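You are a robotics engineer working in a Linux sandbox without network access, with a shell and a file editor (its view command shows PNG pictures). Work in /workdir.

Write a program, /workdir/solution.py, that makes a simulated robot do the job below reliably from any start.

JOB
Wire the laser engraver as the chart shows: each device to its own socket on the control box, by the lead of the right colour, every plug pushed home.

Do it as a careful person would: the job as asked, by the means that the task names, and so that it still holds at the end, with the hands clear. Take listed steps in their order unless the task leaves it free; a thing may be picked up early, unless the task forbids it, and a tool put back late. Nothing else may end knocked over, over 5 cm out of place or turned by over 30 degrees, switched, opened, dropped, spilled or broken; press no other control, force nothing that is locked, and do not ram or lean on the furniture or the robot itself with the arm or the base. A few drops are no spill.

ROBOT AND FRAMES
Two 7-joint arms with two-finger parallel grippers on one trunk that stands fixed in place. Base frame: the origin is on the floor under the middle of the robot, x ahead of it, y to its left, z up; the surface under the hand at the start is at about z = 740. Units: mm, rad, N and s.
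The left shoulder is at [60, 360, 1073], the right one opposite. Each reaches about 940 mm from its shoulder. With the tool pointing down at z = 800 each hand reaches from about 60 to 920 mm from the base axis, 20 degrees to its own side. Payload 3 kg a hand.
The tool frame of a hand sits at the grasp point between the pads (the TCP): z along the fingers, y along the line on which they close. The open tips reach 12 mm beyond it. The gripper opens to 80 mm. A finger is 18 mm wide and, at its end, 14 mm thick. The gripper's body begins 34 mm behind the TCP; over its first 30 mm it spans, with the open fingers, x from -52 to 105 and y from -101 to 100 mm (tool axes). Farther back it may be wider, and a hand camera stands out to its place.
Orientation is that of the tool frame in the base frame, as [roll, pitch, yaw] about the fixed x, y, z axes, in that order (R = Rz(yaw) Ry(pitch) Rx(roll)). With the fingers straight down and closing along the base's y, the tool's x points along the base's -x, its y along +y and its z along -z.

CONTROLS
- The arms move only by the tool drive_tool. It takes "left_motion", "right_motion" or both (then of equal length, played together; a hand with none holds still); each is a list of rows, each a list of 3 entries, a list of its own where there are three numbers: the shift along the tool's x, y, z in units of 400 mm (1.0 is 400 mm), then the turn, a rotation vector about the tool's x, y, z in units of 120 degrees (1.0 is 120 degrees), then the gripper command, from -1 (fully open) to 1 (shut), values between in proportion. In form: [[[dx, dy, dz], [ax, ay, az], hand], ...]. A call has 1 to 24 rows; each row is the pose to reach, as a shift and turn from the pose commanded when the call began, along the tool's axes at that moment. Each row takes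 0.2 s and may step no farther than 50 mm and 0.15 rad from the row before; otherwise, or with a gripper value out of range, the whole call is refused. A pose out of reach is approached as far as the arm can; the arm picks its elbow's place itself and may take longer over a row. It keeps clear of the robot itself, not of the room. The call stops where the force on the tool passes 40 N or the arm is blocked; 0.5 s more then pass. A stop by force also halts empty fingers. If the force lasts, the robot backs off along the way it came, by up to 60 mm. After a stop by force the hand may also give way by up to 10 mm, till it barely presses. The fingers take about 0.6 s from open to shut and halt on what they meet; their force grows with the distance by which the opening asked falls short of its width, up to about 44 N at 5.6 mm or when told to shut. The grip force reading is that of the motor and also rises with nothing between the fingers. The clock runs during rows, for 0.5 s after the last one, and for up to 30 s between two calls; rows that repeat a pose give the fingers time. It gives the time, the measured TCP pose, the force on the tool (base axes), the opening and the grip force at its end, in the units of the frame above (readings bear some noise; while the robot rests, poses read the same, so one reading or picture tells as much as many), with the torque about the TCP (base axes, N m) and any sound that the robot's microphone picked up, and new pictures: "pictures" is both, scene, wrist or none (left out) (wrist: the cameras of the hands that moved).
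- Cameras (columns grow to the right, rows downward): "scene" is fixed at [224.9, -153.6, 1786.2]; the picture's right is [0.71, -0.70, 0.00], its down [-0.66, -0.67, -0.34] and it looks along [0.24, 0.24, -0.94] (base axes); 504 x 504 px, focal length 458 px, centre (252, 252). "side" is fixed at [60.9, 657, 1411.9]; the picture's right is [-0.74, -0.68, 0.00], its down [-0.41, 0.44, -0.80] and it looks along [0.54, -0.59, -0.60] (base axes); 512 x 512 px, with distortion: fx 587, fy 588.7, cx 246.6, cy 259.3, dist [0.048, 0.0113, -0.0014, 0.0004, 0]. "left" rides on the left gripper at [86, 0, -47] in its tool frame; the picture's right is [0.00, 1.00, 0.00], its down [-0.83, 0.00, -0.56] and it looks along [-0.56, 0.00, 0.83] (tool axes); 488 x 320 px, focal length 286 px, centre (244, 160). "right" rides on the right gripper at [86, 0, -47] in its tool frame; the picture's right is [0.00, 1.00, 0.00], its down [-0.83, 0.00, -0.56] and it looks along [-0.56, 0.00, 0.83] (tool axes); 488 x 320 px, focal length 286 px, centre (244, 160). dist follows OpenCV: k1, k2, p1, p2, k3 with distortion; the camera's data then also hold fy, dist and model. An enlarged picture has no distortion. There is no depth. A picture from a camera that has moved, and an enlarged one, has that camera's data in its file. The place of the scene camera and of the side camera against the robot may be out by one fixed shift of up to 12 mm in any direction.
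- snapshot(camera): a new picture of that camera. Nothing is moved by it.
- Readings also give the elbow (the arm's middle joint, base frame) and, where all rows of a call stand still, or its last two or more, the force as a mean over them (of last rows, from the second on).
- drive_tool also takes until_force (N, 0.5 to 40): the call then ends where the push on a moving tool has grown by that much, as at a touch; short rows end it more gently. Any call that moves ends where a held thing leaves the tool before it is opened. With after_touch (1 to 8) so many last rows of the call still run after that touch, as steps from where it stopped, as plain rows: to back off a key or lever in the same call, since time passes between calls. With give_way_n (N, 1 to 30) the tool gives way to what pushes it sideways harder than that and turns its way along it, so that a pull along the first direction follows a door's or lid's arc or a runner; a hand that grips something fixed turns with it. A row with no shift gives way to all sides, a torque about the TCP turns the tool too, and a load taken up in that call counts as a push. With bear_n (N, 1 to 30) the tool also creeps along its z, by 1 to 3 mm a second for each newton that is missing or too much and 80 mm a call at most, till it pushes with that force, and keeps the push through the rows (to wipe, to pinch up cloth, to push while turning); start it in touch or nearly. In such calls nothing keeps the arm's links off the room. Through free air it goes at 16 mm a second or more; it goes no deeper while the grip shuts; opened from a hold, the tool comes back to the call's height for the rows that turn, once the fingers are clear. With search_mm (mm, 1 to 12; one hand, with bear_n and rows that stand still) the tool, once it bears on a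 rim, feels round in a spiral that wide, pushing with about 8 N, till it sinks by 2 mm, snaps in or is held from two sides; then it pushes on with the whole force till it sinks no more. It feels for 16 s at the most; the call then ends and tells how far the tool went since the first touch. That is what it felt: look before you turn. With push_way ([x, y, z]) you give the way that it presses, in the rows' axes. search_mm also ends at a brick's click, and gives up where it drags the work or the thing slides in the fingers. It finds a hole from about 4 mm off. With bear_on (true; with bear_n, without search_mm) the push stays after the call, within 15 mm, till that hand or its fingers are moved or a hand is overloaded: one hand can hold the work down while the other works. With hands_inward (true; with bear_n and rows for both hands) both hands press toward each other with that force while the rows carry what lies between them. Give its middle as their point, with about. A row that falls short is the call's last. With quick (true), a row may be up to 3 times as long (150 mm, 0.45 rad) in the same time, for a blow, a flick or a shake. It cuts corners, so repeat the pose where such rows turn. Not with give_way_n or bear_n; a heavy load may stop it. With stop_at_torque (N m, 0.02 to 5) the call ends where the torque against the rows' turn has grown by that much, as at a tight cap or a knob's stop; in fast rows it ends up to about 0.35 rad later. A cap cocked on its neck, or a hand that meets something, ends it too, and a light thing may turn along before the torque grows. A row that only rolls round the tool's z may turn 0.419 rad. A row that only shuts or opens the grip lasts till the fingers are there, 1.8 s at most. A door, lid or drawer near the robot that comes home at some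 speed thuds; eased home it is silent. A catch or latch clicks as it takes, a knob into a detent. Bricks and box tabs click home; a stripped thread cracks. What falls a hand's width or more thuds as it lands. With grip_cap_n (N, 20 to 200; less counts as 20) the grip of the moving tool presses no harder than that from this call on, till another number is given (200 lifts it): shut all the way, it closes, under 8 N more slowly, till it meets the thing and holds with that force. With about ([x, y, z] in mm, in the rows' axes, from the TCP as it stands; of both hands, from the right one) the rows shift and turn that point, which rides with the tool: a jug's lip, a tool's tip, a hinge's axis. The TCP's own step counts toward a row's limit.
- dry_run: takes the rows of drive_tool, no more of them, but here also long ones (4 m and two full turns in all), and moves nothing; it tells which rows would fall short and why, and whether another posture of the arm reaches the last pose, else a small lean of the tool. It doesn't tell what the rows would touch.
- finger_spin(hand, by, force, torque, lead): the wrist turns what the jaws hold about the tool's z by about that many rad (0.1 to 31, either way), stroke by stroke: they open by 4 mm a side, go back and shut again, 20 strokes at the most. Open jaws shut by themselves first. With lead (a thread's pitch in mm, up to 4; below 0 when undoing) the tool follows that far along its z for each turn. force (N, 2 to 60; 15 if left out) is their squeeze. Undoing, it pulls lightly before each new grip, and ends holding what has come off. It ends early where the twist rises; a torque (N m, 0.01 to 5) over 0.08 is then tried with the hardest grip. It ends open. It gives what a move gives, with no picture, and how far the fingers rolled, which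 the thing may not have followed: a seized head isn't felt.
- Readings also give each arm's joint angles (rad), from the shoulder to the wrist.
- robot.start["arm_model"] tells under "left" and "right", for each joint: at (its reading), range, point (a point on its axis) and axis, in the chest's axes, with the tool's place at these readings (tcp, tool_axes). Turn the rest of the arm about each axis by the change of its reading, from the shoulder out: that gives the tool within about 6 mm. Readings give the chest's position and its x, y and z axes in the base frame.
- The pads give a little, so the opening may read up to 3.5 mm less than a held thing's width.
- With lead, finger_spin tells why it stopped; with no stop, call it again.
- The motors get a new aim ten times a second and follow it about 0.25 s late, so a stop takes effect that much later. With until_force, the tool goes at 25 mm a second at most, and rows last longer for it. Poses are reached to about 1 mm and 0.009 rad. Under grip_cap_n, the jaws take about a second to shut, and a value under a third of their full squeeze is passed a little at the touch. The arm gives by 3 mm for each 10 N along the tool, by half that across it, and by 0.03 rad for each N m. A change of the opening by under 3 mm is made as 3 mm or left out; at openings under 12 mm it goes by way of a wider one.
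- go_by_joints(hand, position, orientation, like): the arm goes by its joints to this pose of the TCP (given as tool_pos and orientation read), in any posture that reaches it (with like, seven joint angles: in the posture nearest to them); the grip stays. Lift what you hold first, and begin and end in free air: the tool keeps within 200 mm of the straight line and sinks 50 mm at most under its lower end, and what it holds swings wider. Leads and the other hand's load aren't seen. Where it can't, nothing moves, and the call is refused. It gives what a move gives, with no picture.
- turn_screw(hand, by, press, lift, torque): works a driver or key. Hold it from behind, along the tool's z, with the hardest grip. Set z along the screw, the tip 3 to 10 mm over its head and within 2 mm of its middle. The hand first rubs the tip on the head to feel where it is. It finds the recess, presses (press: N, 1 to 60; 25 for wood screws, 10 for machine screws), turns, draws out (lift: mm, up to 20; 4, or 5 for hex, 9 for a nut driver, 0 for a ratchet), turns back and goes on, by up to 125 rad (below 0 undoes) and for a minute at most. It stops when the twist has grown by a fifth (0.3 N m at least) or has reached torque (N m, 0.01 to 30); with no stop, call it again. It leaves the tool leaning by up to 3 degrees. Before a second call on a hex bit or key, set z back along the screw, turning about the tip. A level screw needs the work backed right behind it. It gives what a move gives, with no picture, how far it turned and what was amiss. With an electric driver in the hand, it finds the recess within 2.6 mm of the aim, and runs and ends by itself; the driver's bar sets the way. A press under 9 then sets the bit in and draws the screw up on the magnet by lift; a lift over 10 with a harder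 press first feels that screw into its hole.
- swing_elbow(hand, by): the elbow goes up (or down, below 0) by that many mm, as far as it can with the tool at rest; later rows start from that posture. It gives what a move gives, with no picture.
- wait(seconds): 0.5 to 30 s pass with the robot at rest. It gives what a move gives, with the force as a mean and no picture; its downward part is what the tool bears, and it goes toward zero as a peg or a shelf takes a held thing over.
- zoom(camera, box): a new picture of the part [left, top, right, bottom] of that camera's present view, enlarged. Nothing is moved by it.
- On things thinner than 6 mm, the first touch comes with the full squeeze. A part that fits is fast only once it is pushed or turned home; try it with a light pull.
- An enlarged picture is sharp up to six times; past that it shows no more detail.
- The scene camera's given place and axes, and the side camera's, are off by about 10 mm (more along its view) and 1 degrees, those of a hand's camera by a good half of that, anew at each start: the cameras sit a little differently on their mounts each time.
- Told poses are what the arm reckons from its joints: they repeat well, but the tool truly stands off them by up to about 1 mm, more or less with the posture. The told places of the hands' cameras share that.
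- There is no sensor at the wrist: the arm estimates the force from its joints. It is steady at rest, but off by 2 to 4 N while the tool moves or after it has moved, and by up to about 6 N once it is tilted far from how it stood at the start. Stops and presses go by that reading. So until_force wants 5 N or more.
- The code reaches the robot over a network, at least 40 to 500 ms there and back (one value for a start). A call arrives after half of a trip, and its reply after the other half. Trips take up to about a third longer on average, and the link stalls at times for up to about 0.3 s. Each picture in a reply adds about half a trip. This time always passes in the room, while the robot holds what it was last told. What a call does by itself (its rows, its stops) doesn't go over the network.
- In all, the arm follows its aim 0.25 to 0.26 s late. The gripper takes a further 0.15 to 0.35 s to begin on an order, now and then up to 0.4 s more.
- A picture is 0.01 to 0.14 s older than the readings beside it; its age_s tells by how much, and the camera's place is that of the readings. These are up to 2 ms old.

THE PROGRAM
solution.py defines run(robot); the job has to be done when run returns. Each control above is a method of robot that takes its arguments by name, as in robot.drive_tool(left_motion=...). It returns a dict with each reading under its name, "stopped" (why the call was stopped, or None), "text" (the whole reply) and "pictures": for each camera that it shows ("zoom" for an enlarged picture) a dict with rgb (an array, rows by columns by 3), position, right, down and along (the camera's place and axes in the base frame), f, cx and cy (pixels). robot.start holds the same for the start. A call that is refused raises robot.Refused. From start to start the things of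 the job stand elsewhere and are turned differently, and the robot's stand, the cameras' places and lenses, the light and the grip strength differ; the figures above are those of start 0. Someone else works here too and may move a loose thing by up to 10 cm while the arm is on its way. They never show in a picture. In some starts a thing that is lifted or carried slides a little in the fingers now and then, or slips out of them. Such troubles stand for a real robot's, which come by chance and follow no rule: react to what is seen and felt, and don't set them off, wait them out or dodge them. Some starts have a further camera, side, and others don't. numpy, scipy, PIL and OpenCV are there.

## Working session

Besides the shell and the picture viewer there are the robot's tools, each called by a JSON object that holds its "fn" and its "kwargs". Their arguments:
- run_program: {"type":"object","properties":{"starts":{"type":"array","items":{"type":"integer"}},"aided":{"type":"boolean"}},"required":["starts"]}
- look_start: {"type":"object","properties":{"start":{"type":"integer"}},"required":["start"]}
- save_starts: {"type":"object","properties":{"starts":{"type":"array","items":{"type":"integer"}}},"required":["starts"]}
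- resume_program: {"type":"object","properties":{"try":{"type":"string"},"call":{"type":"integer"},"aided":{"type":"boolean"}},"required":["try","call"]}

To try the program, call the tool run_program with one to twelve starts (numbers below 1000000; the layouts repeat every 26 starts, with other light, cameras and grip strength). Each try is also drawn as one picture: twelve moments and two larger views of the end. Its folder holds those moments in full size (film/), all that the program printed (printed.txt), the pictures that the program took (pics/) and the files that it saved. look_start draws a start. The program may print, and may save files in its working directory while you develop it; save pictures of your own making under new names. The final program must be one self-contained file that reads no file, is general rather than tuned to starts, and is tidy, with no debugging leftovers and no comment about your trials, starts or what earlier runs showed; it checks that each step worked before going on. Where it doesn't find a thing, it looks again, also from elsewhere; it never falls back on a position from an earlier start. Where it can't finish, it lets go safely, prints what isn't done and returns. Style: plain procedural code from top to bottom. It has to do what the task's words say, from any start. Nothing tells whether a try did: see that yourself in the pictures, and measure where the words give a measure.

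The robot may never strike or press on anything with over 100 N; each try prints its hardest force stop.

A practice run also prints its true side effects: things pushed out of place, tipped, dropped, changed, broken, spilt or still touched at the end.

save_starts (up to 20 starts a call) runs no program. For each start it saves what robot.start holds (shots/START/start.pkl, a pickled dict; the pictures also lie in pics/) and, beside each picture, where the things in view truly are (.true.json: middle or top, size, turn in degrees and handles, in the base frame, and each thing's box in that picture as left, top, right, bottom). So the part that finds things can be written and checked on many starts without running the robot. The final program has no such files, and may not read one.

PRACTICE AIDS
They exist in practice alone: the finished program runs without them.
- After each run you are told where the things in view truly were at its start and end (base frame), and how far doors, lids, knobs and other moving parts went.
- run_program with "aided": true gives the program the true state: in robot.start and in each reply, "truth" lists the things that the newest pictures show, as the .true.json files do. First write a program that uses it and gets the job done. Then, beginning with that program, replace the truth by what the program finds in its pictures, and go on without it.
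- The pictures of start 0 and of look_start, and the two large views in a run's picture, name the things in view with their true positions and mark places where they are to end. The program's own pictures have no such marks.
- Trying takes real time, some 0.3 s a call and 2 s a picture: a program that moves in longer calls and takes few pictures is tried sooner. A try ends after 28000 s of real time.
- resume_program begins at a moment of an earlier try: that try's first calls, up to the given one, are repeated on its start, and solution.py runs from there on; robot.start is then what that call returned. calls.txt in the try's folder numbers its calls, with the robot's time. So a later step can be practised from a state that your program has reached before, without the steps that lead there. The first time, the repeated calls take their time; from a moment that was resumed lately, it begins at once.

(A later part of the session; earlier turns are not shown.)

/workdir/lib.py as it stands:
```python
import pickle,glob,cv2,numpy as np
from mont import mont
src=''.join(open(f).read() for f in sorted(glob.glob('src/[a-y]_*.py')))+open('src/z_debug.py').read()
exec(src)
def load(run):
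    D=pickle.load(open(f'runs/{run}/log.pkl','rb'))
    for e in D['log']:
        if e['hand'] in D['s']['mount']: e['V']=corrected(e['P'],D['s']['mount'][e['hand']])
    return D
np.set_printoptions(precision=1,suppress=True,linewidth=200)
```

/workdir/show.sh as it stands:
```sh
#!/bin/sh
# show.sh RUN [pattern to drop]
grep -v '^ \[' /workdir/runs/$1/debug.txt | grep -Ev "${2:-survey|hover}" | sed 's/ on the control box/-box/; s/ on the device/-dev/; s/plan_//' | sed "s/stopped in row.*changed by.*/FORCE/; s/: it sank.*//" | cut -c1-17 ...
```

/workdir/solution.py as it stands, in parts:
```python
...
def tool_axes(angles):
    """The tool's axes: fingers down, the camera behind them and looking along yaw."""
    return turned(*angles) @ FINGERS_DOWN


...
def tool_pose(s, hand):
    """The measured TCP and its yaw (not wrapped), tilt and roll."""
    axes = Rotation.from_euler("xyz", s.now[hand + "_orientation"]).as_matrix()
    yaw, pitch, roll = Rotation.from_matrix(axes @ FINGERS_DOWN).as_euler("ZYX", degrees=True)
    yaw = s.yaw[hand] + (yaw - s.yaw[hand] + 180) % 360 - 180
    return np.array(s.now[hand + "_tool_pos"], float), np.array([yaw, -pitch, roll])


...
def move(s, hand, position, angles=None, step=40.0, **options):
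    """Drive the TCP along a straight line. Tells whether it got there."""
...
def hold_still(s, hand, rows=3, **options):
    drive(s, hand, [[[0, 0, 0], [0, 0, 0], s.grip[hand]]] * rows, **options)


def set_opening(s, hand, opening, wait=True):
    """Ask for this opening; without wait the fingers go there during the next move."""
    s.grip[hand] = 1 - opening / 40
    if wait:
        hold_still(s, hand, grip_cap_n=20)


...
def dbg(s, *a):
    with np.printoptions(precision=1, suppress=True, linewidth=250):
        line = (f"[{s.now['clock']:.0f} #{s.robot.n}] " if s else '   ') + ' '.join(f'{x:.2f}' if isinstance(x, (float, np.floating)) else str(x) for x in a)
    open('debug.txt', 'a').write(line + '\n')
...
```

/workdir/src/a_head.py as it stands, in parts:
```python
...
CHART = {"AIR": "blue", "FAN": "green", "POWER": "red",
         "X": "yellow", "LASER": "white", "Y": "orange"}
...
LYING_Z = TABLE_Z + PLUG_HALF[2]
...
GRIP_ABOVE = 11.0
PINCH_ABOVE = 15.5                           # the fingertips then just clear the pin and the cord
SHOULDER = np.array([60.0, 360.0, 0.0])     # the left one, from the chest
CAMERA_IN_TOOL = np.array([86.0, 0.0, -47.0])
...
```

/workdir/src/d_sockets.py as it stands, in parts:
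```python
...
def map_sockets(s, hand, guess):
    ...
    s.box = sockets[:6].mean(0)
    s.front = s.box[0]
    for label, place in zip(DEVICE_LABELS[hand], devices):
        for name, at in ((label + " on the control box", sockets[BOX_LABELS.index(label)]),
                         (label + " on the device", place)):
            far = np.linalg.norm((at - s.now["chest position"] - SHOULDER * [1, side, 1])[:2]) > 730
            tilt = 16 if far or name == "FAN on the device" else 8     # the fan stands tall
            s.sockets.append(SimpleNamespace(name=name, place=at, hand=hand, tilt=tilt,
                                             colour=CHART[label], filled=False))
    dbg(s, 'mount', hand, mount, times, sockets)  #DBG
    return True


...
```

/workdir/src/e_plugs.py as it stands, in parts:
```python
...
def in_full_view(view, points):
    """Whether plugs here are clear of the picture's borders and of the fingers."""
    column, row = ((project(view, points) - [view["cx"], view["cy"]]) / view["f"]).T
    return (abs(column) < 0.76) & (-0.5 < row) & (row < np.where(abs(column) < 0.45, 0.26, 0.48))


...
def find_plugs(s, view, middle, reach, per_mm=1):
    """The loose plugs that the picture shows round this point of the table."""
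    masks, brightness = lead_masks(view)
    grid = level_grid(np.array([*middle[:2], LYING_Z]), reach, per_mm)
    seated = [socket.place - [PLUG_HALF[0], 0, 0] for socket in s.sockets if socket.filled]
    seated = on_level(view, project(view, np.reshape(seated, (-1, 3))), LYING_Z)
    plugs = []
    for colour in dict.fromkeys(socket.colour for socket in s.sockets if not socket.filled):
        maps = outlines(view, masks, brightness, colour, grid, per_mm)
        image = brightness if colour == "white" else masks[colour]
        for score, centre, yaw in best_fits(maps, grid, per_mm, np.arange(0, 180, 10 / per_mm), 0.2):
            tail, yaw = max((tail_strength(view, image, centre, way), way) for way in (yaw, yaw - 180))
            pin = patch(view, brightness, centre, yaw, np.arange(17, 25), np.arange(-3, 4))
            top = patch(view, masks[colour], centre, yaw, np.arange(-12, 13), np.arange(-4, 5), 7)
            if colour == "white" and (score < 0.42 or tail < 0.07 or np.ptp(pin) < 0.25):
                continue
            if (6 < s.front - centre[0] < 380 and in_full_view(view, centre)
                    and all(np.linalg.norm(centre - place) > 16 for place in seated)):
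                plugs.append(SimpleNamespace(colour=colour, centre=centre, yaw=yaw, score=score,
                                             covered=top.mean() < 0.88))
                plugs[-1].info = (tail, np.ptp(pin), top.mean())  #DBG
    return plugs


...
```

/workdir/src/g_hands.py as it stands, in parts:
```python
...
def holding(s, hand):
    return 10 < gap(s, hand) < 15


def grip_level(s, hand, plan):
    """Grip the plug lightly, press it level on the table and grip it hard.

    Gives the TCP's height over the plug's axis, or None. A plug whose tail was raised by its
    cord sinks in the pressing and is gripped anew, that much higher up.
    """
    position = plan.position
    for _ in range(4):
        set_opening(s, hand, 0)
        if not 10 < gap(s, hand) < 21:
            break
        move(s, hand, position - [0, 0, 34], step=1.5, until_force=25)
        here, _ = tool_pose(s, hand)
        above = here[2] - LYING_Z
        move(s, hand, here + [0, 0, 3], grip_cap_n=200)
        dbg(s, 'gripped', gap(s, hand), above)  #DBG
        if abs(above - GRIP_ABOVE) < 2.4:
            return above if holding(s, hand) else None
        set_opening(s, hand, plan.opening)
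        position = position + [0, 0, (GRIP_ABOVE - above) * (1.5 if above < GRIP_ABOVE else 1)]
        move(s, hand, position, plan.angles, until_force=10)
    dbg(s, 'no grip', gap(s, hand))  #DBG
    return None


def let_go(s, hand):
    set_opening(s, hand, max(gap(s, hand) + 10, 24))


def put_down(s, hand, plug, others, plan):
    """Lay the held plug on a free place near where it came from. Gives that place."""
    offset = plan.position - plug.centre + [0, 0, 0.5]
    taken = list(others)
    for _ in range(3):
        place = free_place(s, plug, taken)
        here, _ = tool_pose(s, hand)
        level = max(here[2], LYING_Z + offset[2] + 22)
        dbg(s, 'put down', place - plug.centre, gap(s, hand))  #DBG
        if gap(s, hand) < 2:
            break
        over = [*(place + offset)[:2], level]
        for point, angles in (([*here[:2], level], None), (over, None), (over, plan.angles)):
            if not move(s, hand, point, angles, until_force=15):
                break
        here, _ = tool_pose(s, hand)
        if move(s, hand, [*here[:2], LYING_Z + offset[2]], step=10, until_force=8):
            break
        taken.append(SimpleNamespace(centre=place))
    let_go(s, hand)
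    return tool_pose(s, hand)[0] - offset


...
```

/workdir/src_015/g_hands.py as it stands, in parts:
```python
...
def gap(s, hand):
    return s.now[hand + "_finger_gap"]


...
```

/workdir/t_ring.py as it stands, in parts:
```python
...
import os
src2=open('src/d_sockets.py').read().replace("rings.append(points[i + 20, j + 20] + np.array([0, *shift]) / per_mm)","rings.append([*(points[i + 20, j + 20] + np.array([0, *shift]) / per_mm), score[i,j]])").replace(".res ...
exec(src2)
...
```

```bash
cd /workdir; python3 - <<'E'
import re
p='src/g_hands.py'; t=open(p).read()
a=t.index('def grip_level'); b=t.index('def let_go')
t=t[:a]+'''def grip_level(s, hand, plan):
    """Grip the plug lightly, press it level on the table and grip it hard.

    Gives the TCP's height over the plug's axis, or None. A plug whose tail was raised by its
    cord sinks in the pressing and is gripped anew, that much higher up.
    """
    position = plan.position
    force = FIRM_PRESS if plan.socket.misses % 2 else LIGHT_PRESS
    for _ in range(4):
        set_opening(s, hand, 0)
        if not 10 < gap(s, hand) < 21:
            break
        hold_still(s, hand, 7, bear_n=force, push_way=(-tool_axes(plan.angles)[2]).tolist())
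        here, _ = tool_pose(s, hand)
        above = here[2] - LYING_Z
        move(s, hand, here + [0, 0, 0.4 * force], grip_cap_n=200)
        dbg(s, 'gripped', gap(s, hand), above, force)  #DBG
        if 13.85 < gap(s, hand) < 15.5 and force == LIGHT_PRESS:    # the tail sticks up past the soft pads
            force, higher = FIRM_PRESS, 8
        elif -2.8 < above - GRIP_ABOVE < 2:
            return above if holding(s, hand) else None
        else:
            higher = np.clip(1.3 * (GRIP_ABOVE - above), -3, 6)
        set_opening(s, hand, plan.opening)
        position = position + [0, 0, higher]
        move(s, hand, position, plan.angles, until_force=10)
    dbg(s, 'no grip', gap(s, hand))  #DBG
    return None


'''+t[b:]
t=t.replace('''    else:
        put_down(s, hand, plug, others, plan)


def fetch''','''    else:
        plan.socket.misses += 1
        put_down(s, hand, plug, others, plan)


def fetch''')
open(p,'w').write(t)
p='src/a_head.py'; t=open(p).read()
t=t.replace("SHOULDER =","LIGHT_PRESS, FIRM_PRESS = 15, 22             # to level a gripped plug on the table\nSHOULDER =")
open(p,'w').write(t)
p='src/d_sockets.py'; t=open(p).read()
t=t.replace("colour=CHART[label], filled=False))","colour=CHART[label], filled=False, misses=0))")
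open(p,'w').write(t)
p='src/e_plugs.py'; t=open(p).read()
t=t.replace("if (6 < s.front - centre[0] < 380 and in_full_view(view, centre)","if (6 < s.front - centre[0] < 380 and abs(centre[1] - s.box[1]) < 490 and in_full_view(view, centre)")
open(p,'w').write(t)
E
sed -n '/def grip_level/,/def let_go/p' src/g_hands.py | head -5; sh build.sh; python3 -m py_compile solution.py; grep -n "def grip_level" -A28 src_020/g_hands.py | sed -n 8,30p
```

```text
def grip_level(s, hand, plan):
    """Grip the plug lightly, press it level on the table and grip it hard.

    Gives the TCP's height over the plug's axis, or None. A plug whose tail was raised by its
    cord sinks in the pressing and is gripped anew, that much higher up.
909 solution.py
36-    for _ in range(3):
37-        set_opening(s, hand, 0)
38-        if not 10 < gap(s, hand) < 21:
39-            break
40-        hold_still(s, hand, 7, bear_n=15, push_way=(-tool_axes(plan.angles)[2]).tolist())
41-        here, _ = tool_pose(s, hand)
42-        above = here[2] - LYING_Z
43-        move(s, hand, here + [0, 0, 6], grip_cap_n=200)
44-        dbg(s, 'gripped', gap(s, hand), above)  #DBG
45-        if abs(above - GRIP_ABOVE) < 2.8:
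46-            return above if holding(s, hand) else None
47-        set_opening(s, hand, plan.opening)
48-        position = position + [0, 0, np.clip(1.4 * (GRIP_ABOVE - above), -4, 6)]
49-        move(s, hand, position, plan.angles, until_force=10)
50-    dbg(s, 'no grip', gap(s, hand))  #DBG
51-    return None
52-
53-
54-def let_go(s, hand):
55-    set_opening(s, hand, max(gap(s, hand) + 10, 24))
56-
57-
```

{"fn": "run_program", "kwargs": {"starts": [13,15,18,19,20,21,22,23,24,25], "aided": true}}

```text
start 13: the program ran to its end; ended at 1063 s after 482 calls; force stops 1, the hardest at 40 N; side effects: none; picture: runs/026_start13/film.png
truly, at the start (base frame, mm): blue lead middle [731.0, 233.0, 743.0]; blue plug middle [717.0, 134.0, 747.0], turned 78.0 degrees; blue plug middle [679.0, 152.0, 747.0], turned -149.0 degrees; green lead middle [433.0, 138.0, 741.0]; green plug middle [511.0, 37.0, 747.0], turned -157.0 degrees; green plug middle [474.0, 17.0, 747.0], turned -122.0 degrees; red lead middle [608.0, 164.0, 742.0]; red plug middle [599.0, 1.0, 747.0], turned 84.0 degrees; red plug middle [561.0, 19.0, 747.0], turned -105.0 degrees; yellow lead middle [543.0, -355.0, 742.0]; yellow plug middle [520.0, -184.0, 747.0], turned -114.0 degrees; yellow plug middle [480.0, -194.0, 747.0], turned -107.0 degrees; white lead middle [636.0, -318.0, 743.0]; white plug middle [656.0, -186.0, 747.0], turned -90.0 degrees; white plug middle [615.0, -186.0, 747.0], turned -163.0 degrees; orange lead middle [659.0, -196.0, 754.0]
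truly, at the end (base frame, mm): blue lead middle [658.0, 146.0, 761.0]; blue plug middle [750.0, 194.0, 780.0], turned 92.0 degrees; blue plug middle [751.0, 110.0, 780.0], turned 8.0 degrees; green lead middle [640.0, 186.0, 762.0]; green plug middle [751.0, 300.0, 780.0], turned 66.0 degrees; green plug middle [751.0, 70.0, 781.0], turned -3.0 degrees; red lead middle [634.0, 219.0, 768.0]; red plug middle [751.0, 405.0, 780.0], turned 106.0 degrees; red plug middle [751.0, 30.0, 780.0], turned -147.0 degrees; yellow lead middle [626.0, -227.0, 783.0]; yellow plug middle [750.0, -435.0, 830.0], turned -137.0 degrees; yellow plug middle [750.0, -10.0, 781.0], turned 32.0 degrees; white lead middle [641.0, -186.0, 779.0]; white plug middle [750.0, -305.0, 830.0], turned -124.0 degrees; white plug middle [751.0, -50.0, 780.0], turned -90.0 degrees; orange lead middle [672.0, -155.0, 766.0]
All twelve plugs are home.

start 15: the program ran to its end; ended at 1116 s after 490 calls; force stops 0; side effects: none; picture: runs/026_start15/film.png
truly, at the start (base frame, mm): blue lead middle [643.0, 94.0, 743.0]; blue plug middle [651.0, -3.0, 747.0], turned -110.0 degrees; blue plug middle [609.0, 2.0, 747.0], turned -102.0 degrees; green lead middle [487.0, 147.0, 743.0]; green plug middle [459.0, 22.0, 747.0], turned -165.0 degrees; green plug middle [420.0, 38.0, 747.0], turned 172.0 degrees; red lead middle [485.0, 100.0, 746.0]; red plug middle [507.0, -54.0, 747.0], turned -98.0 degrees; red plug middle [465.0, -52.0, 747.0], turned -82.0 degrees; yellow lead middle [540.0, -374.0, 742.0]; yellow plug middle [568.0, -204.0, 747.0], turned -162.0 degrees; yellow plug middle [526.0, -202.0, 747.0], turned -163.0 degrees; white lead middle [531.0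, -260.0, 743.0]; white plug middle [542.0, -127.0, 747.0], turned 180.0 degrees; white plug middle [500.0, -132.0, 747.0], turned -168.0 degrees; orange lead middle [641.0, -300.0, 743.0]
truly, at the end (base frame, mm): blue lead middle [608.0, 104.0, 762.0]; blue plug middle [701.0, 145.0, 780.0], turned -11.0 degrees; blue plug middle [700.0, 60.0, 781.0], turned -2.0 degrees; green lead middle [590.0, 138.0, 767.0]; green plug middle [701.0, 250.0, 780.0], turned 48.0 degrees; green plug middle [700.0, 20.0, 781.0], turned -90.0 degrees; red lead middle [578.0, 164.0, 755.0]; red plug middle [700.0, 355.0, 780.0], turned 89.0 degrees; red plug middle [700.0, -20.0, 781.0], turned -90.0 degrees; yellow lead middle [635.0, -281.0, 780.0]; yellow plug middle [700.0, -485.0, 830.0], turned 76.0 degrees; yellow plug middle [700.0, -61.0, 780.0], turned -87.0 degrees; white lead middle [634.0, -230.0, 780.0]; white plug middle [701.0, -355.0, 830.0], turned 124.0 degrees; white plug middle [700.0, -100.0, 781.0], turned 6.0 degrees; orange lead middle [623.0, -217.0, 791.0]
All twelve plugs are home.

start 18: the program ran to its end; ended at 1570 s after 695 calls; force stops 1, the hardest at 41 N; side effects: none; picture: runs/026_start18/film.png
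truly, at the start (base frame, mm): blue lead middle [639.0, 267.0, 745.0]; blue plug middle [702.0, 192.0, 747.0], turned -62.0 degrees; blue plug middle [665.0, 171.0, 747.0], turned -62.0 degrees; green lead middle [523.0, 331.0, 743.0]; green plug middle [523.0, 203.0, 747.0], turned -136.0 degrees; green plug middle [482.0, 210.0, 747.0], turned -136.0 degrees; red lead middle [640.0, 258.0, 743.0]; red plug middle [598.0, 103.0, 747.0], turned 67.0 degrees; red plug middle [559.0, 120.0, 747.0], turned -98.0 degrees; yellow lead middle [524.0, -115.0, 742.0]; yellow plug middle [503.0, 57.0, 747.0], turned 155.0 degrees; yellow plug middle [462.0, 46.0, 747.0], turned -95.0 degrees; white lead middle [599.0, -159.0, 742.0]; white plug middle [599.0, -26.0, 747.0], turned -94.0 degrees; white plug middle [558.0, -33.0, 747.0], turned 45.0 degrees; orange lead middle [695.0, -65.0, 743.0]
truly, at the end (base frame, mm): blue lead middle [661.0, 252.0, 763.0]; blue plug middle [751.0, 295.0, 780.0], turned 169.0 degrees; blue plug middle [751.0, 210.0, 780.0], turned -83.0 degrees; green lead middle [640.0, 286.0, 760.0]; green plug middle [751.0, 400.0, 780.0], turned 41.0 degrees; green plug middle [751.0, 170.0, 780.0], turned 30.0 degrees; red lead middle [681.0, 299.0, 766.0]; red plug middle [751.0, 505.0, 780.0], turned 53.0 degrees; red plug middle [750.0, 129.0, 781.0], turned -153.0 degrees; yellow lead middle [627.0, -127.0, 785.0]; yellow plug middle [750.0, -335.0, 830.0], turned -138.0 degrees; yellow plug middle [750.0, 90.0, 781.0], turned 8.0 degrees; white lead middle [664.0, -83.0, 777.0]; white plug middle [751.0, 50.0, 780.0], turned -145.0 degrees; white plug middle [751.0, -205.0, 830.0], turned 5.0 degrees; orange lead middle [664.0, -34.0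, 752.0]
Not done: no plug in Y on the device

start 19: the program ran to its end; ended at 997 s after 436 calls; force stops 0; side effects: none; picture: runs/026_start19/film.png
truly, at the start (base frame, mm): blue lead middle [552.0, 191.0, 743.0]; blue plug middle [573.0, 95.0, 747.0], turned -102.0 degrees; blue plug middle [531.0, 95.0, 747.0], turned -94.0 degrees; green lead middle [368.0, 365.0, 743.0]; green plug middle [407.0, 243.0, 747.0], turned -118.0 degrees; green plug middle [365.0, 237.0, 747.0], turned -118.0 degrees; red lead middle [549.0, 368.0, 742.0]; red plug middle [489.0, 219.0, 747.0], turned -132.0 degrees; red plug middle [453.0, 239.0, 747.0], turned -170.0 degrees; yellow lead middle [294.0, -70.0, 668.0]; yellow plug middle [395.0, 12.0, 748.0], turned -139.0 degrees; yellow plug middle [372.0, 42.0, 748.0], turned -128.0 degrees; white lead middle [460.0, -75.0, 742.0]; white plug middle [497.0, 53.0, 747.0], turned -130.0 degrees; white plug middle [455.0, 58.0, 747.0], turned -105.0 degrees; orange lead middle [555.0, -133.0, 743.0]
truly, at the end (base frame, mm): blue lead middle [564.0, 270.0, 760.0]; blue plug middle [650.0, 295.0, 781.0], turned -10.0 degrees; blue plug middle [651.0, 210.0, 780.0], turned -50.0 degrees; green lead middle [539.0, 286.0, 764.0]; green plug middle [651.0, 400.0, 780.0], turned -91.0 degrees; green plug middle [650.0, 170.0, 781.0], turned -18.0 degrees; red lead middle [535.0, 323.0, 773.0]; red plug middle [651.0, 505.0, 780.0], turned 33.0 degrees; red plug middle [651.0, 130.0, 780.0], turned -72.0 degrees; yellow lead middle [527.0, -126.0, 771.0]; yellow plug middle [650.0, -335.0, 830.0], turned -105.0 degrees; yellow plug middle [650.0, 90.0, 781.0], turned -141.0 degrees; white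 lead middle [542.0, -83.0, 774.0]; white plug middle [651.0, -205.0, 830.0], turned -23.0 degrees; white plug middle [651.0, 50.0, 780.0], turned -138.0 degrees; orange lead middle [558.0, -37.0, 761.0]
All twelve plugs are home.

start 20: the program ran to its end; ended at 1274 s after 483 calls; force stops 0; side effects: none; picture: runs/026_start20/film.png
truly, at the start (base frame, mm): blue lead middle [621.0, 197.0, 743.0]; blue plug middle [643.0, 101.0, 747.0], turned -101.0 degrees; blue plug middle [601.0, 101.0, 747.0], turned -96.0 degrees; green lead middle [431.0, 283.0, 743.0]; green plug middle [477.0, 164.0, 747.0], turned -114.0 degrees; green plug middle [436.0, 155.0, 747.0], turned -114.0 degrees; red lead middle [569.0, 241.0, 742.0]; red plug middle [538.0, 83.0, 747.0], turned -120.0 degrees; red plug middle [498.0, 97.0, 747.0], turned -161.0 degrees; yellow lead middle [409.0, -99.0, 742.0]; yellow plug middle [453.0, 68.0, 747.0], turned -123.0 degrees; yellow plug middle [411.0, 74.0, 747.0], turned -165.0 degrees; white lead middle [475.0, -171.0, 742.0]; white plug middle [540.0, -55.0, 747.0], turned -144.0 degrees; white plug middle [501.0, -40.0, 747.0], turned -119.0 degrees; orange lead middle [680.0, -203.0, 743.0]
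truly, at the end (base frame, mm): blue lead middle [617.0, 205.0, 769.0]; blue plug middle [700.0, 160.0, 781.0], turned -7.0 degrees; blue plug middle [701.0, 245.0, 780.0], turned -93.0 degrees; green lead middle [590.0, 235.0, 762.0]; green plug middle [701.0, 350.0, 780.0], turned 63.0 degrees; green plug middle [701.0, 120.0, 780.0], turned -17.0 degrees; red lead middle [590.0, 275.0, 775.0]; red plug middle [701.0, 455.0, 780.0], turned 87.0 degrees; red plug middle [701.0, 80.0, 780.0], turned -146.0 degrees; yellow lead middle [576.0, -178.0, 775.0]; yellow plug middle [700.0, -385.0, 830.0], turned 173.0 degrees; yellow plug middle [700.0, 40.0, 781.0], turned -90.0 degrees; white lead middle [592.0, -132.0, 774.0]; white plug middle [700.0, -255.0, 830.0], turned 152.0 degrees; white plug middle [701.0, 0.0, 780.0], turned -154.0 degrees; orange lead middle [608.0, -86.0, 761.0]
All twelve plugs are home.

start 21: the program ran to its end; ended at 1272 s after 512 calls; force stops 1, the hardest at 41 N; side effects: none; picture: runs/026_start21/film.png
truly, at the start (base frame, mm): blue lead middle [675.0, 263.0, 743.0]; blue plug middle [649.0, 167.0, 747.0], turned 59.0 degrees; blue plug middle [612.0, 187.0, 747.0], turned 147.0 degrees; green lead middle [453.0, 275.0, 743.0]; green plug middle [468.0, 148.0, 747.0], turned -128.0 degrees; green plug middle [426.0, 150.0, 747.0], turned -129.0 degrees; red lead middle [527.0, 236.0, 742.0]; red plug middle [570.0, 82.0, 747.0], turned -95.0 degrees; red plug middle [528.0, 76.0, 747.0], turned -133.0 degrees; yellow lead middle [408.0, -201.0, 742.0]; yellow plug middle [470.0, -39.0, 747.0], turned -34.0 degrees; yellow plug middle [429.0, -29.0, 747.0], turned -29.0 degrees; white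 lead middle [541.0, -138.0, 742.0]; white plug middle [557.0, -6.0, 747.0], turned -121.0 degrees; white plug middle [515.0, -8.0, 747.0], turned -95.0 degrees; orange lead middle [611.0, -220.0, 743.0]
truly, at the end (base frame, mm): blue lead middle [608.0, 204.0, 761.0]; blue plug middle [701.0, 245.0, 780.0], turned 97.0 degrees; blue plug middle [700.0, 160.0, 781.0], turned 20.0 degrees; green lead middle [589.0, 236.0, 763.0]; green plug middle [701.0, 350.0, 780.0], turned 51.0 degrees; green plug middle [700.0, 120.0, 781.0], turned 16.0 degrees; red lead middle [586.0, 274.0, 774.0]; red plug middle [700.0, 455.0, 780.0], turned 59.0 degrees; red plug middle [700.0, 80.0, 780.0], turned -155.0 degrees; yellow lead middle [577.0, -175.0, 770.0]; yellow plug middle [700.0, -385.0, 830.0], turned -97.0 degrees; yellow plug middle [701.0, 40.0, 781.0], turned -162.0 degrees; white lead middle [592.0, -133.0, 775.0]; white plug middle [700.0, -255.0, 830.0], turned -112.0 degrees; white plug middle [700.0, 0.0, 781.0], turned -150.0 degrees; orange lead middle [608.0, -88.0, 762.0]
All twelve plugs are home.

start 22: the program ran to its end; ended at 1532 s after 743 calls; force stops 2, the hardest at 40 N; side effects: none; picture: runs/026_start22/film.png
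truly, at the start (base frame, mm): blue lead middle [725.0, 219.0, 743.0]; blue plug middle [699.0, 123.0, 747.0], turned 68.0 degrees; blue plug middle [663.0, 144.0, 747.0], turned -172.0 degrees; green lead middle [522.0, 129.0, 743.0]; green plug middle [524.0, 1.0, 747.0], turned -115.0 degrees; green plug middle [482.0, 7.0, 747.0], turned -130.0 degrees; red lead middle [546.0, 301.0, 742.0]; red plug middle [610.0, 154.0, 747.0], turned -83.0 degrees; red plug middle [570.0, 142.0, 747.0], turned -50.0 degrees; yellow lead middle [532.0, -124.0, 745.0]; yellow plug middle [626.0, 16.0, 747.0], turned -120.0 degrees; yellow plug middle [591.0, 39.0, 747.0], turned 68.0 degrees; white lead middle [610.0, -182.0, 742.0]; white plug middle [586.0, -49.0, 747.0], turned -167.0 degrees; white plug middle [548.0, -67.0, 747.0], turned 164.0 degrees; orange lead middle [728.0, -241.0, 743.0]
truly, at the end (base frame, mm): blue lead middle [659.0, 137.0, 764.0]; blue plug middle [748.0, 194.0, 780.0], turned 176.0 degrees; blue plug middle [747.0, 110.0, 780.0], turned -89.0 degrees; green lead middle [640.0, 187.0, 761.0]; green plug middle [751.0, 300.0, 780.0], turned -37.0 degrees; green plug middle [751.0, 70.0, 781.0], turned -30.0 degrees; red lead middle [651.0, 217.0, 760.0]; red plug middle [750.0, 30.0, 781.0], turned 29.0 degrees; red plug middle [751.0, 404.0, 780.0], turned -111.0 degrees; yellow lead middle [640.0, -210.0, 774.0]; yellow plug middle [750.0, -435.0, 830.0], turned 53.0 degrees; yellow plug middle [750.0, -10.0, 780.0], turned -140.0 degrees; white lead middle [645.0, -195.0, 778.0]; white plug middle [750.0, -305.0, 831.0], turned -179.0 degrees; white plug middle [751.0, -50.0, 781.0], turned 28.0 degrees; orange lead middle [658.0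, -138.0, 760.0]
All twelve plugs are home.

start 23: the program ran to its end; ended at 1907 s after 822 calls; force stops 0; side effects: none; picture: runs/026_start23/film.png
truly, at the start (base frame, mm): blue lead middle [581.0, 123.0, 743.0]; blue plug middle [567.0, 24.0, 747.0], turned 78.0 degrees; blue plug middle [529.0, 42.0, 747.0], turned -148.0 degrees; green lead middle [378.0, 232.0, 743.0]; green plug middle [374.0, 113.0, 747.0], turned -85.0 degrees; green plug middle [325.0, 108.0, 747.0], turned 106.0 degrees; red lead middle [450.0, 187.0, 742.0]; red plug middle [463.0, 29.0, 747.0], turned 93.0 degrees; red plug middle [420.0, 31.0, 747.0], turned -88.0 degrees; yellow lead middle [348.0, -258.0, 742.0]; yellow plug middle [372.0, -87.0, 747.0], turned -129.0 degrees; yellow plug middle [330.0, -86.0, 747.0], turned -122.0 degrees; white lead middle [437.0, -223.0, 742.0]; white plug middle [453.0, -91.0, 747.0], turned -121.0 degrees; white plug middle [412.0, -92.0, 747.0], turned -96.0 degrees; orange lead middle [611.0, -292.0, 743.0]
truly, at the end (base frame, mm): blue lead middle [508.0, 152.0, 760.0]; blue plug middle [601.0, 195.0, 780.0], turned -89.0 degrees; blue plug middle [600.0, 110.0, 780.0], turned -114.0 degrees; green lead middle [499.0, 154.0, 785.0]; green plug middle [600.0, 299.0, 780.0], turned -87.0 degrees; green plug middle [599.0, 69.0, 781.0], turned -89.0 degrees; red lead middle [485.0, 213.0, 768.0]; red plug middle [600.0, 29.0, 780.0], turned -124.0 degrees; red plug middle [600.0, 404.0, 780.0], turned 92.0 degrees; yellow lead middle [477.0, -227.0, 783.0]; yellow plug middle [600.0, -435.0, 830.0], turned 144.0 degrees; yellow plug middle [601.0, -10.0, 780.0], turned 32.0 degrees; white lead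 middle [492.0, -183.0, 775.0]; white plug middle [600.0, -305.0, 830.0], turned -17.0 degrees; white plug middle [600.0, -51.0, 781.0], turned -163.0 degrees; orange lead middle [507.0, -195.0, 754.0]
Not done: no plug in Y on the control box

start 24: the program ran to its end; ended at 1287 s after 607 calls; force stops 1, the hardest at 40 N; side effects: none; picture: runs/026_start24/film.png
truly, at the start (base frame, mm): blue lead middle [702.0, 302.0, 743.0]; blue plug middle [725.0, 206.0, 747.0], turned -101.0 degrees; blue plug middle [683.0, 205.0, 747.0], turned -93.0 degrees; green lead middle [487.0, 277.0, 743.0]; green plug middle [514.0, 152.0, 747.0], turned 175.0 degrees; green plug middle [472.0, 150.0, 747.0], turned -121.0 degrees; red lead middle [574.0, 250.0, 742.0]; red plug middle [655.0, 112.0, 747.0], turned -77.0 degrees; red plug middle [617.0, 95.0, 747.0], turned 170.0 degrees; yellow lead middle [507.0, -105.0, 742.0]; yellow plug middle [522.0, 69.0, 747.0], turned -50.0 degrees; yellow plug middle [480.0, 62.0, 747.0], turned -111.0 degrees; white lead middle [542.0, -144.0, 745.0]; white plug middle [600.0, -31.0, 747.0], turned -6.0 degrees; white plug middle [580.0, -14.0, 747.0], turned -118.0 degrees; orange lead middle [743.0, -134.0, 743.0]
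truly, at the end (base frame, mm): blue lead middle [658.0, 254.0, 761.0]; blue plug middle [751.0, 295.0, 780.0], turned 177.0 degrees; blue plug middle [751.0, 210.0, 780.0], turned -116.0 degrees; green lead middle [640.0, 286.0, 759.0]; green plug middle [751.0, 400.0, 780.0], turned -153.0 degrees; green plug middle [751.0, 170.0, 780.0], turned -164.0 degrees; red lead middle [628.0, 317.0, 755.0]; red plug middle [751.0, 505.0, 780.0], turned 151.0 degrees; red plug middle [751.0, 130.0, 780.0], turned -172.0 degrees; yellow lead middle [627.0, -128.0, 785.0]; yellow plug middle [750.0, -335.0, 830.0], turned -145.0 degrees; yellow plug middle [750.0, 90.0, 781.0], turned 9.0 degrees; white lead middle [657.0, -82.0, 777.0]; white plug middle [751.0, 50.0, 781.0], turned -140.0 degrees; white plug middle [751.0, -205.0, 830.0], turned -16.0 degrees; orange lead middle [658.0, -37.0, 761.0]
All twelve plugs are home.

start 25: the program ran to its end; ended at 1321 s after 539 calls; force stops 1, the hardest at 41 N; side effects: none; picture: runs/026_start25/film.png
truly, at the start (base frame, mm): blue lead middle [716.0, 324.0, 743.0]; blue plug middle [676.0, 234.0, 747.0], turned -132.0 degrees; blue plug middle [642.0, 259.0, 747.0], turned 0.0 degrees; green lead middle [536.0, 360.0, 743.0]; green plug middle [522.0, 233.0, 747.0], turned -147.0 degrees; green plug middle [482.0, 244.0, 747.0], turned -155.0 degrees; red lead middle [607.0, 252.0, 745.0]; red plug middle [635.0, 96.0, 747.0], turned 80.0 degrees; red plug middle [593.0, 94.0, 747.0], turned -76.0 degrees; yellow lead middle [533.0, -79.0, 742.0]; yellow plug middle [555.0, 95.0, 747.0], turned 117.0 degrees; yellow plug middle [516.0, 81.0, 747.0], turned -107.0 degrees; white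 lead middle [586.0, -193.0, 742.0]; white plug middle [620.0, -65.0, 747.0], turned -129.0 degrees; white plug middle [578.0, -61.0, 747.0], turned -104.0 degrees; orange lead middle [679.0, -134.0, 743.0]
truly, at the end (base frame, mm): blue lead middle [671.0, 285.0, 763.0]; blue plug middle [751.0, 295.0, 780.0], turned -161.0 degrees; blue plug middle [751.0, 211.0, 780.0], turned -91.0 degrees; green lead middle [639.0, 285.0, 761.0]; green plug middle [750.0, 400.0, 780.0], turned -45.0 degrees; green plug middle [750.0, 170.0, 781.0], turned -15.0 degrees; red lead middle [666.0, 324.0, 756.0]; red plug middle [750.0, 505.0, 780.0], turned -89.0 degrees; red plug middle [751.0, 130.0, 779.0], turned 6.0 degrees; yellow lead middle [631.0, -124.0, 783.0]; yellow plug middle [751.0, -335.0, 830.0], turned -107.0 degrees; yellow plug middle [751.0, 90.0, 780.0], turned -4.0 degrees; white lead middle [663.0, -82.0, 777.0]; white plug middle [751.0, 50.0, 780.0], turned -10.0 degrees; white plug middle [751.0, -205.0, 830.0], turned 78.0 degrees; orange lead middle [701.0, 7.0, 793.0]
All twelve plugs are home.
```

```bash
cd /workdir; python3 brief.py 026_start18 026_start22 026_start23 | cut -c1-260
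```

```text
== 026_start18
 MISS#41[-27,-34,0]
#60 blue(61,85,-60d,0.72) pinch put[-59,-70]g27.0
#77 blue(115,22,-70d,0.63) pinch put[-4,-49]g27.0
#94 blue(116,-12,-80d,0.67) grip g13.0/7.8 g13.0/12.9 | AIR-dev snap d7.2
#122 blue(97,30,-50d,0.65) grip g13.0/10.0 | AIR-box snap d6.6
#146 orange(81,-77,110d,0.71) pinch put[-88,-7]g27.0
#163 orange(167,-84,110d,0.70) grip g13.0/10.0 | Y-dev snap d7.1
#186 orange(118,-95,70d,0.69) grip g13.0/9.4 | Y-box None d2.3 [14.3 -0.6 -0.2] push:snap
#212 red(166,-7,-110d,0.67) grip g13.0/10.6 | POWER-dev snap d5.7
#235 red(264,7,-110d,0.69) grip g13.0/10.6 | POWER-box None d2.7 [12. -1.8 1.5] push:snap MISS#266[-12,-63,0] MISS#274[-16,-1,0]
  survey#275 9 white(208,-145,90d,0.87) yellow(302,-64,110d,0.66) yellow(261,-53,110d,0.64) white(212,-175,100d,0.46)
#275 white(208,-145,90d,0.87) grip g13.0/11.3 | LASER-dev snap d6.0 MISS#295[-1,-13,0] MISS#303[-10,-64,0] MISS#311[-14,-2,1]
  survey#312 9 white(173,-317,70d,0.46)
#312 white(173,-317,70d,0.46) grip no grip 2.90
#325 white(167,-178,100d,0.57) grip g13.0/10.6 STOP#336[5,-2,-8] carry failed 13.00 [7.8, 0.7, -3.2] put[-29,-7]g13.0 STOP#338[32,3,-1] STOP#339[-3,1,4] put[-78,-14]g13.0 STOP#341[67,10,1] STOP#342[1,0,4] put[47,21]g13.0
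#353 white(119,-160,80d,0.57) grip g13.0/11.0 carry failed 13.00 [7.9, -4.2, -6.7] put[-35,7]g13.0 STOP#367[6,14,1] STOP#368[-1,-2,6] put[-84,21]g13.0
#379 white(205,-142,80d,0.73) grip-16 g13.0/11.3 | LASER-box snap d6.1
#403 green(242,95,-90d,0.71) grip g13.0/11.0 | FAN-dev None d2.9 [12.7 -1.1 3.1] STOP#420[-8,0,1] push:None | FAN-dev None d5.1 [14.6 -0.3 5.1] STOP#424[-11,0,0] push:None put[37,0]g13.0
#437 green(203,92,-80d,0.70) grip g13.0/10.8 | FAN-dev snap d7.8
#460 green(267,68,-110d,0.67) grip g13.0/10.7 | FAN-box snap d6.2
#484 yellow(261,-46,110d,0.68) grip g13.0/11.3 | X-dev None d3.0 [14.2 -0.8 0.9] push:snap MISS#506[0,-14,-1]
#509 yellow(320,-75,110d,0.65) grip g13.0/11.2 | X-box snap d7.4 MISS#543[-24,-43,7] MISS#545[-24,-3,7] MISS#547[-19,26,6]
  seat#550 Y-dev 0 []
  seat#552 Y-dev 0 []
  seat#554 Y-dev 0 [] MISS#569[-11,-62,0] MISS#577[-15,-1,0]
  survey#578 9  MISS#593[-27,-41,7] MISS#595[-27,-1,7] MISS#597[-16,17,2] MISS#613[-12,-63,0] MISS#621[-15,-1,0]
  survey#622 9  cord hover 134.21 126.26 -12.41 6 MISS#623[14,-57,11] cord descend 135.28 120.13 26.11 7 MISS#625[10,-39,76] MISS#641[-27,-40,8] MISS#643[-27,-1,8] MISS#645[-20,26,5] MISS#661[-12,-62,0] MISS#669[-15,-1,-2]
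  survey#670 9 orange(7,-177,-20d,0.41) MISS#685[-24,-46,7] MISS#687[-23,-7,6] MISS#689[-18,23,5]
== 026_start22
#60 blue(65,112,-120d,0.66) pinch put[-55,70]g38.9
#77 blue(63,110,-120d,0.63) pinch-16 put[-56,-28]g27.1
#94 blue(118,82,-130d,0.68) pinch put[-58,0]g27.1 STOP#104[-1,-1,13] put[-2,-28]g27.1
#115 blue(110,45,-120d,0.71) pinch put[-95,21]g13.2
#132 blue(193,78,-140d,0.71) pinch put[-55,42]g28.8
#149 blue(247,130,-150d,0.65) grip g13.2/7.5 g13.2/11.7 | AIR-dev snap d6.5
#177 blue(163,87,-90d,0.75) grip g13.2/10.8 | AIR-box snap d6.5
  survey#215 9 white(217,-76,110d,0.77) yellow(138,5,50d,0.72) orange(111,-185,130d,0.69) yellow(172,29,60d,0.68) orange(77,-160,130d,0.65)
#215 orange(77,-160,130d,0.65) pinch put[-42,28]g27.1
#232 orange(115,-134,140d,0.62) pinch put[-4,42]g27.1
#249 orange(108,-108,140d,0.62) grip g13.2/11.1 | Y-dev None d4.3 [16.9 0.2 -0.1] push:snap
#274 orange(54,-122,40d,0.74) pinch put[-66,42]g13.2
#291 orange(115,-76,60d,0.69) grip g13.2/10.5 | Y-box snap d5.8
#315 red(156,143,-80d,0.70) grip g13.2/10.8 STOP#326[-10,-17,-52] carry failed 13.20 [4.5, -3.3, -7.6] put[35,7]g13.2 STOP#333[2,3,-60] CAUGHT [4.3, -1.2, -6.2] STOP#336[3,23,-71] CAUGHT [10.9, -7.6, -11.5] STOP#339[19,16,-47] CAUGHT [3.6, -0.6, -5.2] STOP#341
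  survey#363 9 red(193,130,-80d,0.75) red(122,149,-80d,0.72)
#363 red(122,149,-80d,0.72) grip g13.2/10.7 STOP#378[-2,-31,-95] carry failed 13.20 [-1.0, 1.1, -2.3] put[-116,-7]g13.2 STOP#380[102,18,0] STOP#384[3,0,-94] CAUGHT [10.7, -5.7, -6.4] STOP#386[11,-19,13] STOP#387[13,6,-92] CAUGHT [11.6, -4.4, -5.5]
  survey#408 9 red(193,131,-80d,0.73) red(135,156,-80d,0.66)
#408 red(135,156,-80d,0.66) grip-16 STOP#412[0,0,9]
  survey#432 9 red(193,131,-80d,0.76) red(134,158,-80d,0.62)
#432 red(134,158,-80d,0.62) pinch put[-106,-7]g27.3
#449 red(134,153,-80d,0.54) pinch-16 put[-104,0]g27.5
#466 red(194,132,-90d,0.68) grip g13.2/10.9 | POWER-dev snap d6.9
#491 red(131,154,-70d,0.54) grip g13.2/11.4 STOP#503[2,39,-4] carry failed 13.20 [5.8, 7.1, -4.5] put[-52,-42]g13.2
#514 yellow(139,7,60d,0.65) grip g13.2/10.0 | X-dev snap d8.1
#537 yellow(226,-4,80d,0.68) pinch put[40,0]g28.8
#554 yellow(183,-5,80d,0.66) grip g13.2/10.1 | X-box snap d7.6
#578 red(185,118,-80d,0.69) grip-16 g13.2/10.6 | POWER-box None d2.2 [16.4 1.2 0.8] push:snap
#604 white(177,-58,110d,0.78) grip g13.2/10.7 | LASER-dev snap d7.2
#627 white(248,-72,110d,0.73) grip g13.2/10.8 | LASER-box snap d7.9
#673 green(236,-7,-110d,0.72) grip g13.2/10.6 | FAN-dev snap d6.3
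#696 green(251,65,-110d,0.67) grip g13.2/10.8 | FAN-box snap d6.2
  seat#723 AIR-box 33 [36]
== 026_start23
#60 blue(47,13,-110d,0.71) pinch put[-73,56]g27.2
#77 blue(117,68,-110d,0.69) pinch put[-11,35]g27.2
#94 blue(126,102,-110d,0.70) pinch put[-78,35]g27.2
#111 blue(200,136,-140d,0.66) grip g13.1/10.0 | AIR-dev snap d7.8
#134 blue(131,111,-80d,0.61) grip g13.1/10.2 | AIR-box snap d6.4
#158 orange(50,-216,110d,0.57) pinch put[-69,-14]g27.2
#175 orange(120,-230,110d,0.61) grip g13.1/10.8 | Y-dev snap d7.8
  survey#212 9 orange(20,-189,30d,0.45)
#212 orange(20,-189,30d,0.45) pinch put[-90,42]g13.1 STOP#219[-1,0,-17]
  survey#241 9 orange(17,-194,20d,0.38)
#241 orange(17,-194,20d,0.38) pinch-16 put[-106,63]g13.4 STOP#248[0,0,-18]
  survey#270 9 orange(15,-197,10d,0.34) cord hover 197.61 253.59 89.98 5 cord descend 197.08 255.87 89.07 9 cord held 5.80
#285 red(173,-25,-100d,0.54) pinch put[-40,0]g29.1
#302 red(210,-28,-100d,0.70) grip g13.1/11.0 | POWER-dev None d3.5 [14.7 1.9 3.6] push:None | POWER-dev snap d7.4
#330 red(176,30,-90d,0.75) grip g13.1/11.0 | POWER-box snap d7.9
  survey#368 9 white(161,-100,90d,0.87) yellow(284,-96,90d,0.71) yellow(242,-99,90d,0.68) white(228,-111,90d,0.63) orange(16,-197,10d,0.40)
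#368 white(161,-100,90d,0.87) grip g13.1/10.4 | LASER-dev None d4.4 [17.1 -0.8 1.6] push:snap
#393 white(223,-113,90d,0.74) pinch STOP#397[0,0,5]
#403 white(223,-112,90d,0.71) pinch-16 STOP#407[0,0,5]
#413 white(223,-113,90d,0.62) pinch STOP#417[0,0,5]
#423 white(223,-112,90d,0.58) pinch-16 put[33,7]g27.2
#440 white(187,-106,90d,0.84) grip g13.1/11.0 | LASER-box None d3.2 [14.5 -0.3 1.9] push:None | LASER-box None d4.7 [14.5 0.4 6.] push:None put[38,0]g13.1
#476 white(150,-107,70d,0.67) grip-16 g13.1/9.2 | LASER-box None d6.0 [18.3 -1.2 1.8] push:snap
#502 green(219,63,-100d,0.50) grip g13.4/7.2 g12.8/12.1 OFF[-24.5, 0.4, -1.2]t87 | FAN-dev snap d9.4
#530 green(233,56,-130d,0.66) grip-16 g13.1/10.7 | FAN-box snap d6.9
  survey#568 9 yellow(285,-96,90d,0.72) yellow(244,-97,90d,0.71) orange(15,-197,10d,0.39)
#568 yellow(244,-97,90d,0.71) grip g13.1/10.9 | X-dev snap d6.8
#591 yellow(305,-104,110d,0.71) grip g13.1/11.1 | X-box snap d6.3
  survey#654 9 orange(17,-198,20d,0.40)
#654 orange(17,-198,20d,0.40) pinch put[-100,42]g14.1 STOP#661[-1,-2,-18] STOP#664[12,0,-42] STOP#665[60,0,-162] CAUGHT [-0.2, 1.0, -4.1] STOP#667[5,0,6]
  survey#680 6 orange(15,-200,10d,0.55) cord hover 107.53 122.40 85.78 12 cord descend 114.16 116.99 -62.76 10 cord held 4.50 STOP#686[108,246,-138] STOP#687[-6,238,-255] STOP#688[-3,-3,-7] STOP#691[-3,1,-32] CAUGHT [6.2, 1.1, -10.4]
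  survey#738 9 orange(15,-199,10d,0.37) cord hover 96.77 90.31 7.34 5 cord descend 99.13 66.11 3.32 5 STOP#742[1,0,4] cord held 2.90 STOP#744[83,192,-112] STOP#746[2,0,-10] STOP#747[3,0,-90] CAUGHT [8.5, 3.8, -9.6] STOP#749[9,1,8] STOP#750[-12,-2,-95] CAUGHT [
  survey#797 9 orange(13,-199,20d,0.39)
```

```bash
cd /workdir; cat seq2.py; ./show.sh 026_start22 'hover|peek' | sed -n '/#315/,/#363/p' | cut -c1-200; grep seat runs/026_start22/debug.txt | cut -c1-80
```

```text
import sys
from lib import *
ims=[];lab=[]
for a in sys.argv[1:]:
    run,ns=a.split(':'); D=load(run)
    for n in ns.split(','):
        e=min(D['log'],key=lambda e:abs(e['n']-int(n)))
        ims.append(e['P']['rgb'][...,::-1].copy()); lab.append(f"{run[4:]} {e['n']} {e['tag']}")
mont(ims[:16],'v/a.png',4 if len(ims)>6 else 3 if len(ims)>4 else 2,1.0 if len(ims)>6 else 1.3,lab)
[626 #315] survey left 2 green(241,-10,-100d,0.71) red(156,143,-80d,0.70) red(194,131,-80d,0.69) green(283,-4,-100d,0.67)
[626 #315] choice red(156,143,-80d,0.70) grip 26
[643 #323] MISS left [606.8 158.1 763.8] [-79.7   8.2   0.2] [ 0.2 -0.1 -6. ] [-0.1  0.   0. ] None [0.15, 0.65, 0.18, 2.1, 0.05, 0.34, -1.15]
[643 #323] gripped 13.20 10.80 15
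[650 #326] MISS left [643.5 206.9 929. ] [-55.9   0.    0. ] [-10.4 -16.9 -52.2] [-8.1  2.4 -0.4] FORCE
[650 #326] carry failed 13.20 [4.5, -3.3, -7.6]
[650 #326] put down [35.4  7.   0. ] 13.20
[667 #333] MISS left [641.7 164.8 930. ] [-79.8   0.    0. ] [  1.5   2.6 -60.2] [0.  3.7 0.1] FORCE
[667 #333] CAUGHT [4.3, -1.2, -6.2]
[672 #335] MISS left [642.  196.9 845.1] [-79.6   3.7   0.5] [-2.3 -2.8  4. ] [ 0.3  0.  -0. ] None [0.13, 0.47, 0.14, 2.05, -0.02, 0.58, -1.11]
[673 #336] MISS left [641.7 164.8 930. ] [-79.8   0.    0. ] [  2.7  22.8 -70.9] [0.8 2.9 0.7] FORCE
[673 #336] CAUGHT [10.9, -7.6, -11.5]
[677 #338] MISS left [683.8 194.9 839.2] [-79.    2.9   0.7] [-2.7  2.   2.4] [-0.4  0.1 -0.5] None [0.13, 0.58, 0.13, 1.88, -0.04, 0.66, -1.12]
[680 #339] MISS left [641.7 164.8 930. ] [-79.8   0.    0. ] [ 19.4  15.5 -46.9] [0.6 1.3 0.8] FORCE
[680 #339] CAUGHT [3.6, -0.6, -5.2]
[683 #341] MISS left [622.7 173.6 864.1] [-79.6   1.3   0.5] [18.3  3.8  4.9] [ 0.5 -0.1  0.5] FORCE
[684 #342] MISS left [641.7 164.8 930. ] [-79.8   0.    0. ] [  1.4  12.1 -57. ] [1.1 0.9 1.3] FORCE
[684 #342] CAUGHT [6.9, 1.2, -8.6]
[687 #344] UNTWIST False [0.201, 0.499, 0.136, 1.981, -0.082, 0.646, -1.002]
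[719 #363] survey left 9 red(193,130,-80d,0.75) red(122,149,-80d,0.72)
[1363 #649] seat POWER on the control box 33 [32]
[1365 #651] seat AIR on the control box 32 [35]
[1367 #653] seat AIR on the device 19 [34]
[1369 #655] seat POWER on the device 32 [31]
[1376 #658] seat X on the control box 35 [34]
[1377 #660] seat LASER on the control box 32 [31]
[1378 #662] seat Y on the control box 33 [32]
[1380 #664] seat Y on the device 33 [32]
[1381 #666] seat LASER on the device 28 [28]
[1384 #668] seat X on the device 33 [32]
[1509 #719] seat POWER on the control box 33 [32]
[1510 #721] seat FAN on the control box 32 [31]
[1511 #723] seat AIR on the control box 33 [36]
[1513 #725] seat AIR on the device 18 [34]
[1514 #727] seat FAN on the device 32 [31]
[1516 #729] seat POWER on the device 32 [31]
[1523 #732] seat X on the control box 34 [33]
[1524 #734] seat LASER on the control box 32 [31]
[1525 #736] seat Y on the control box 33 [32]
[1526 #738] seat Y on the device 33 [32]
[1528 #740] seat LASER on the device 27 [27]
[1529 #742] seat X on the device 34 [33]
```

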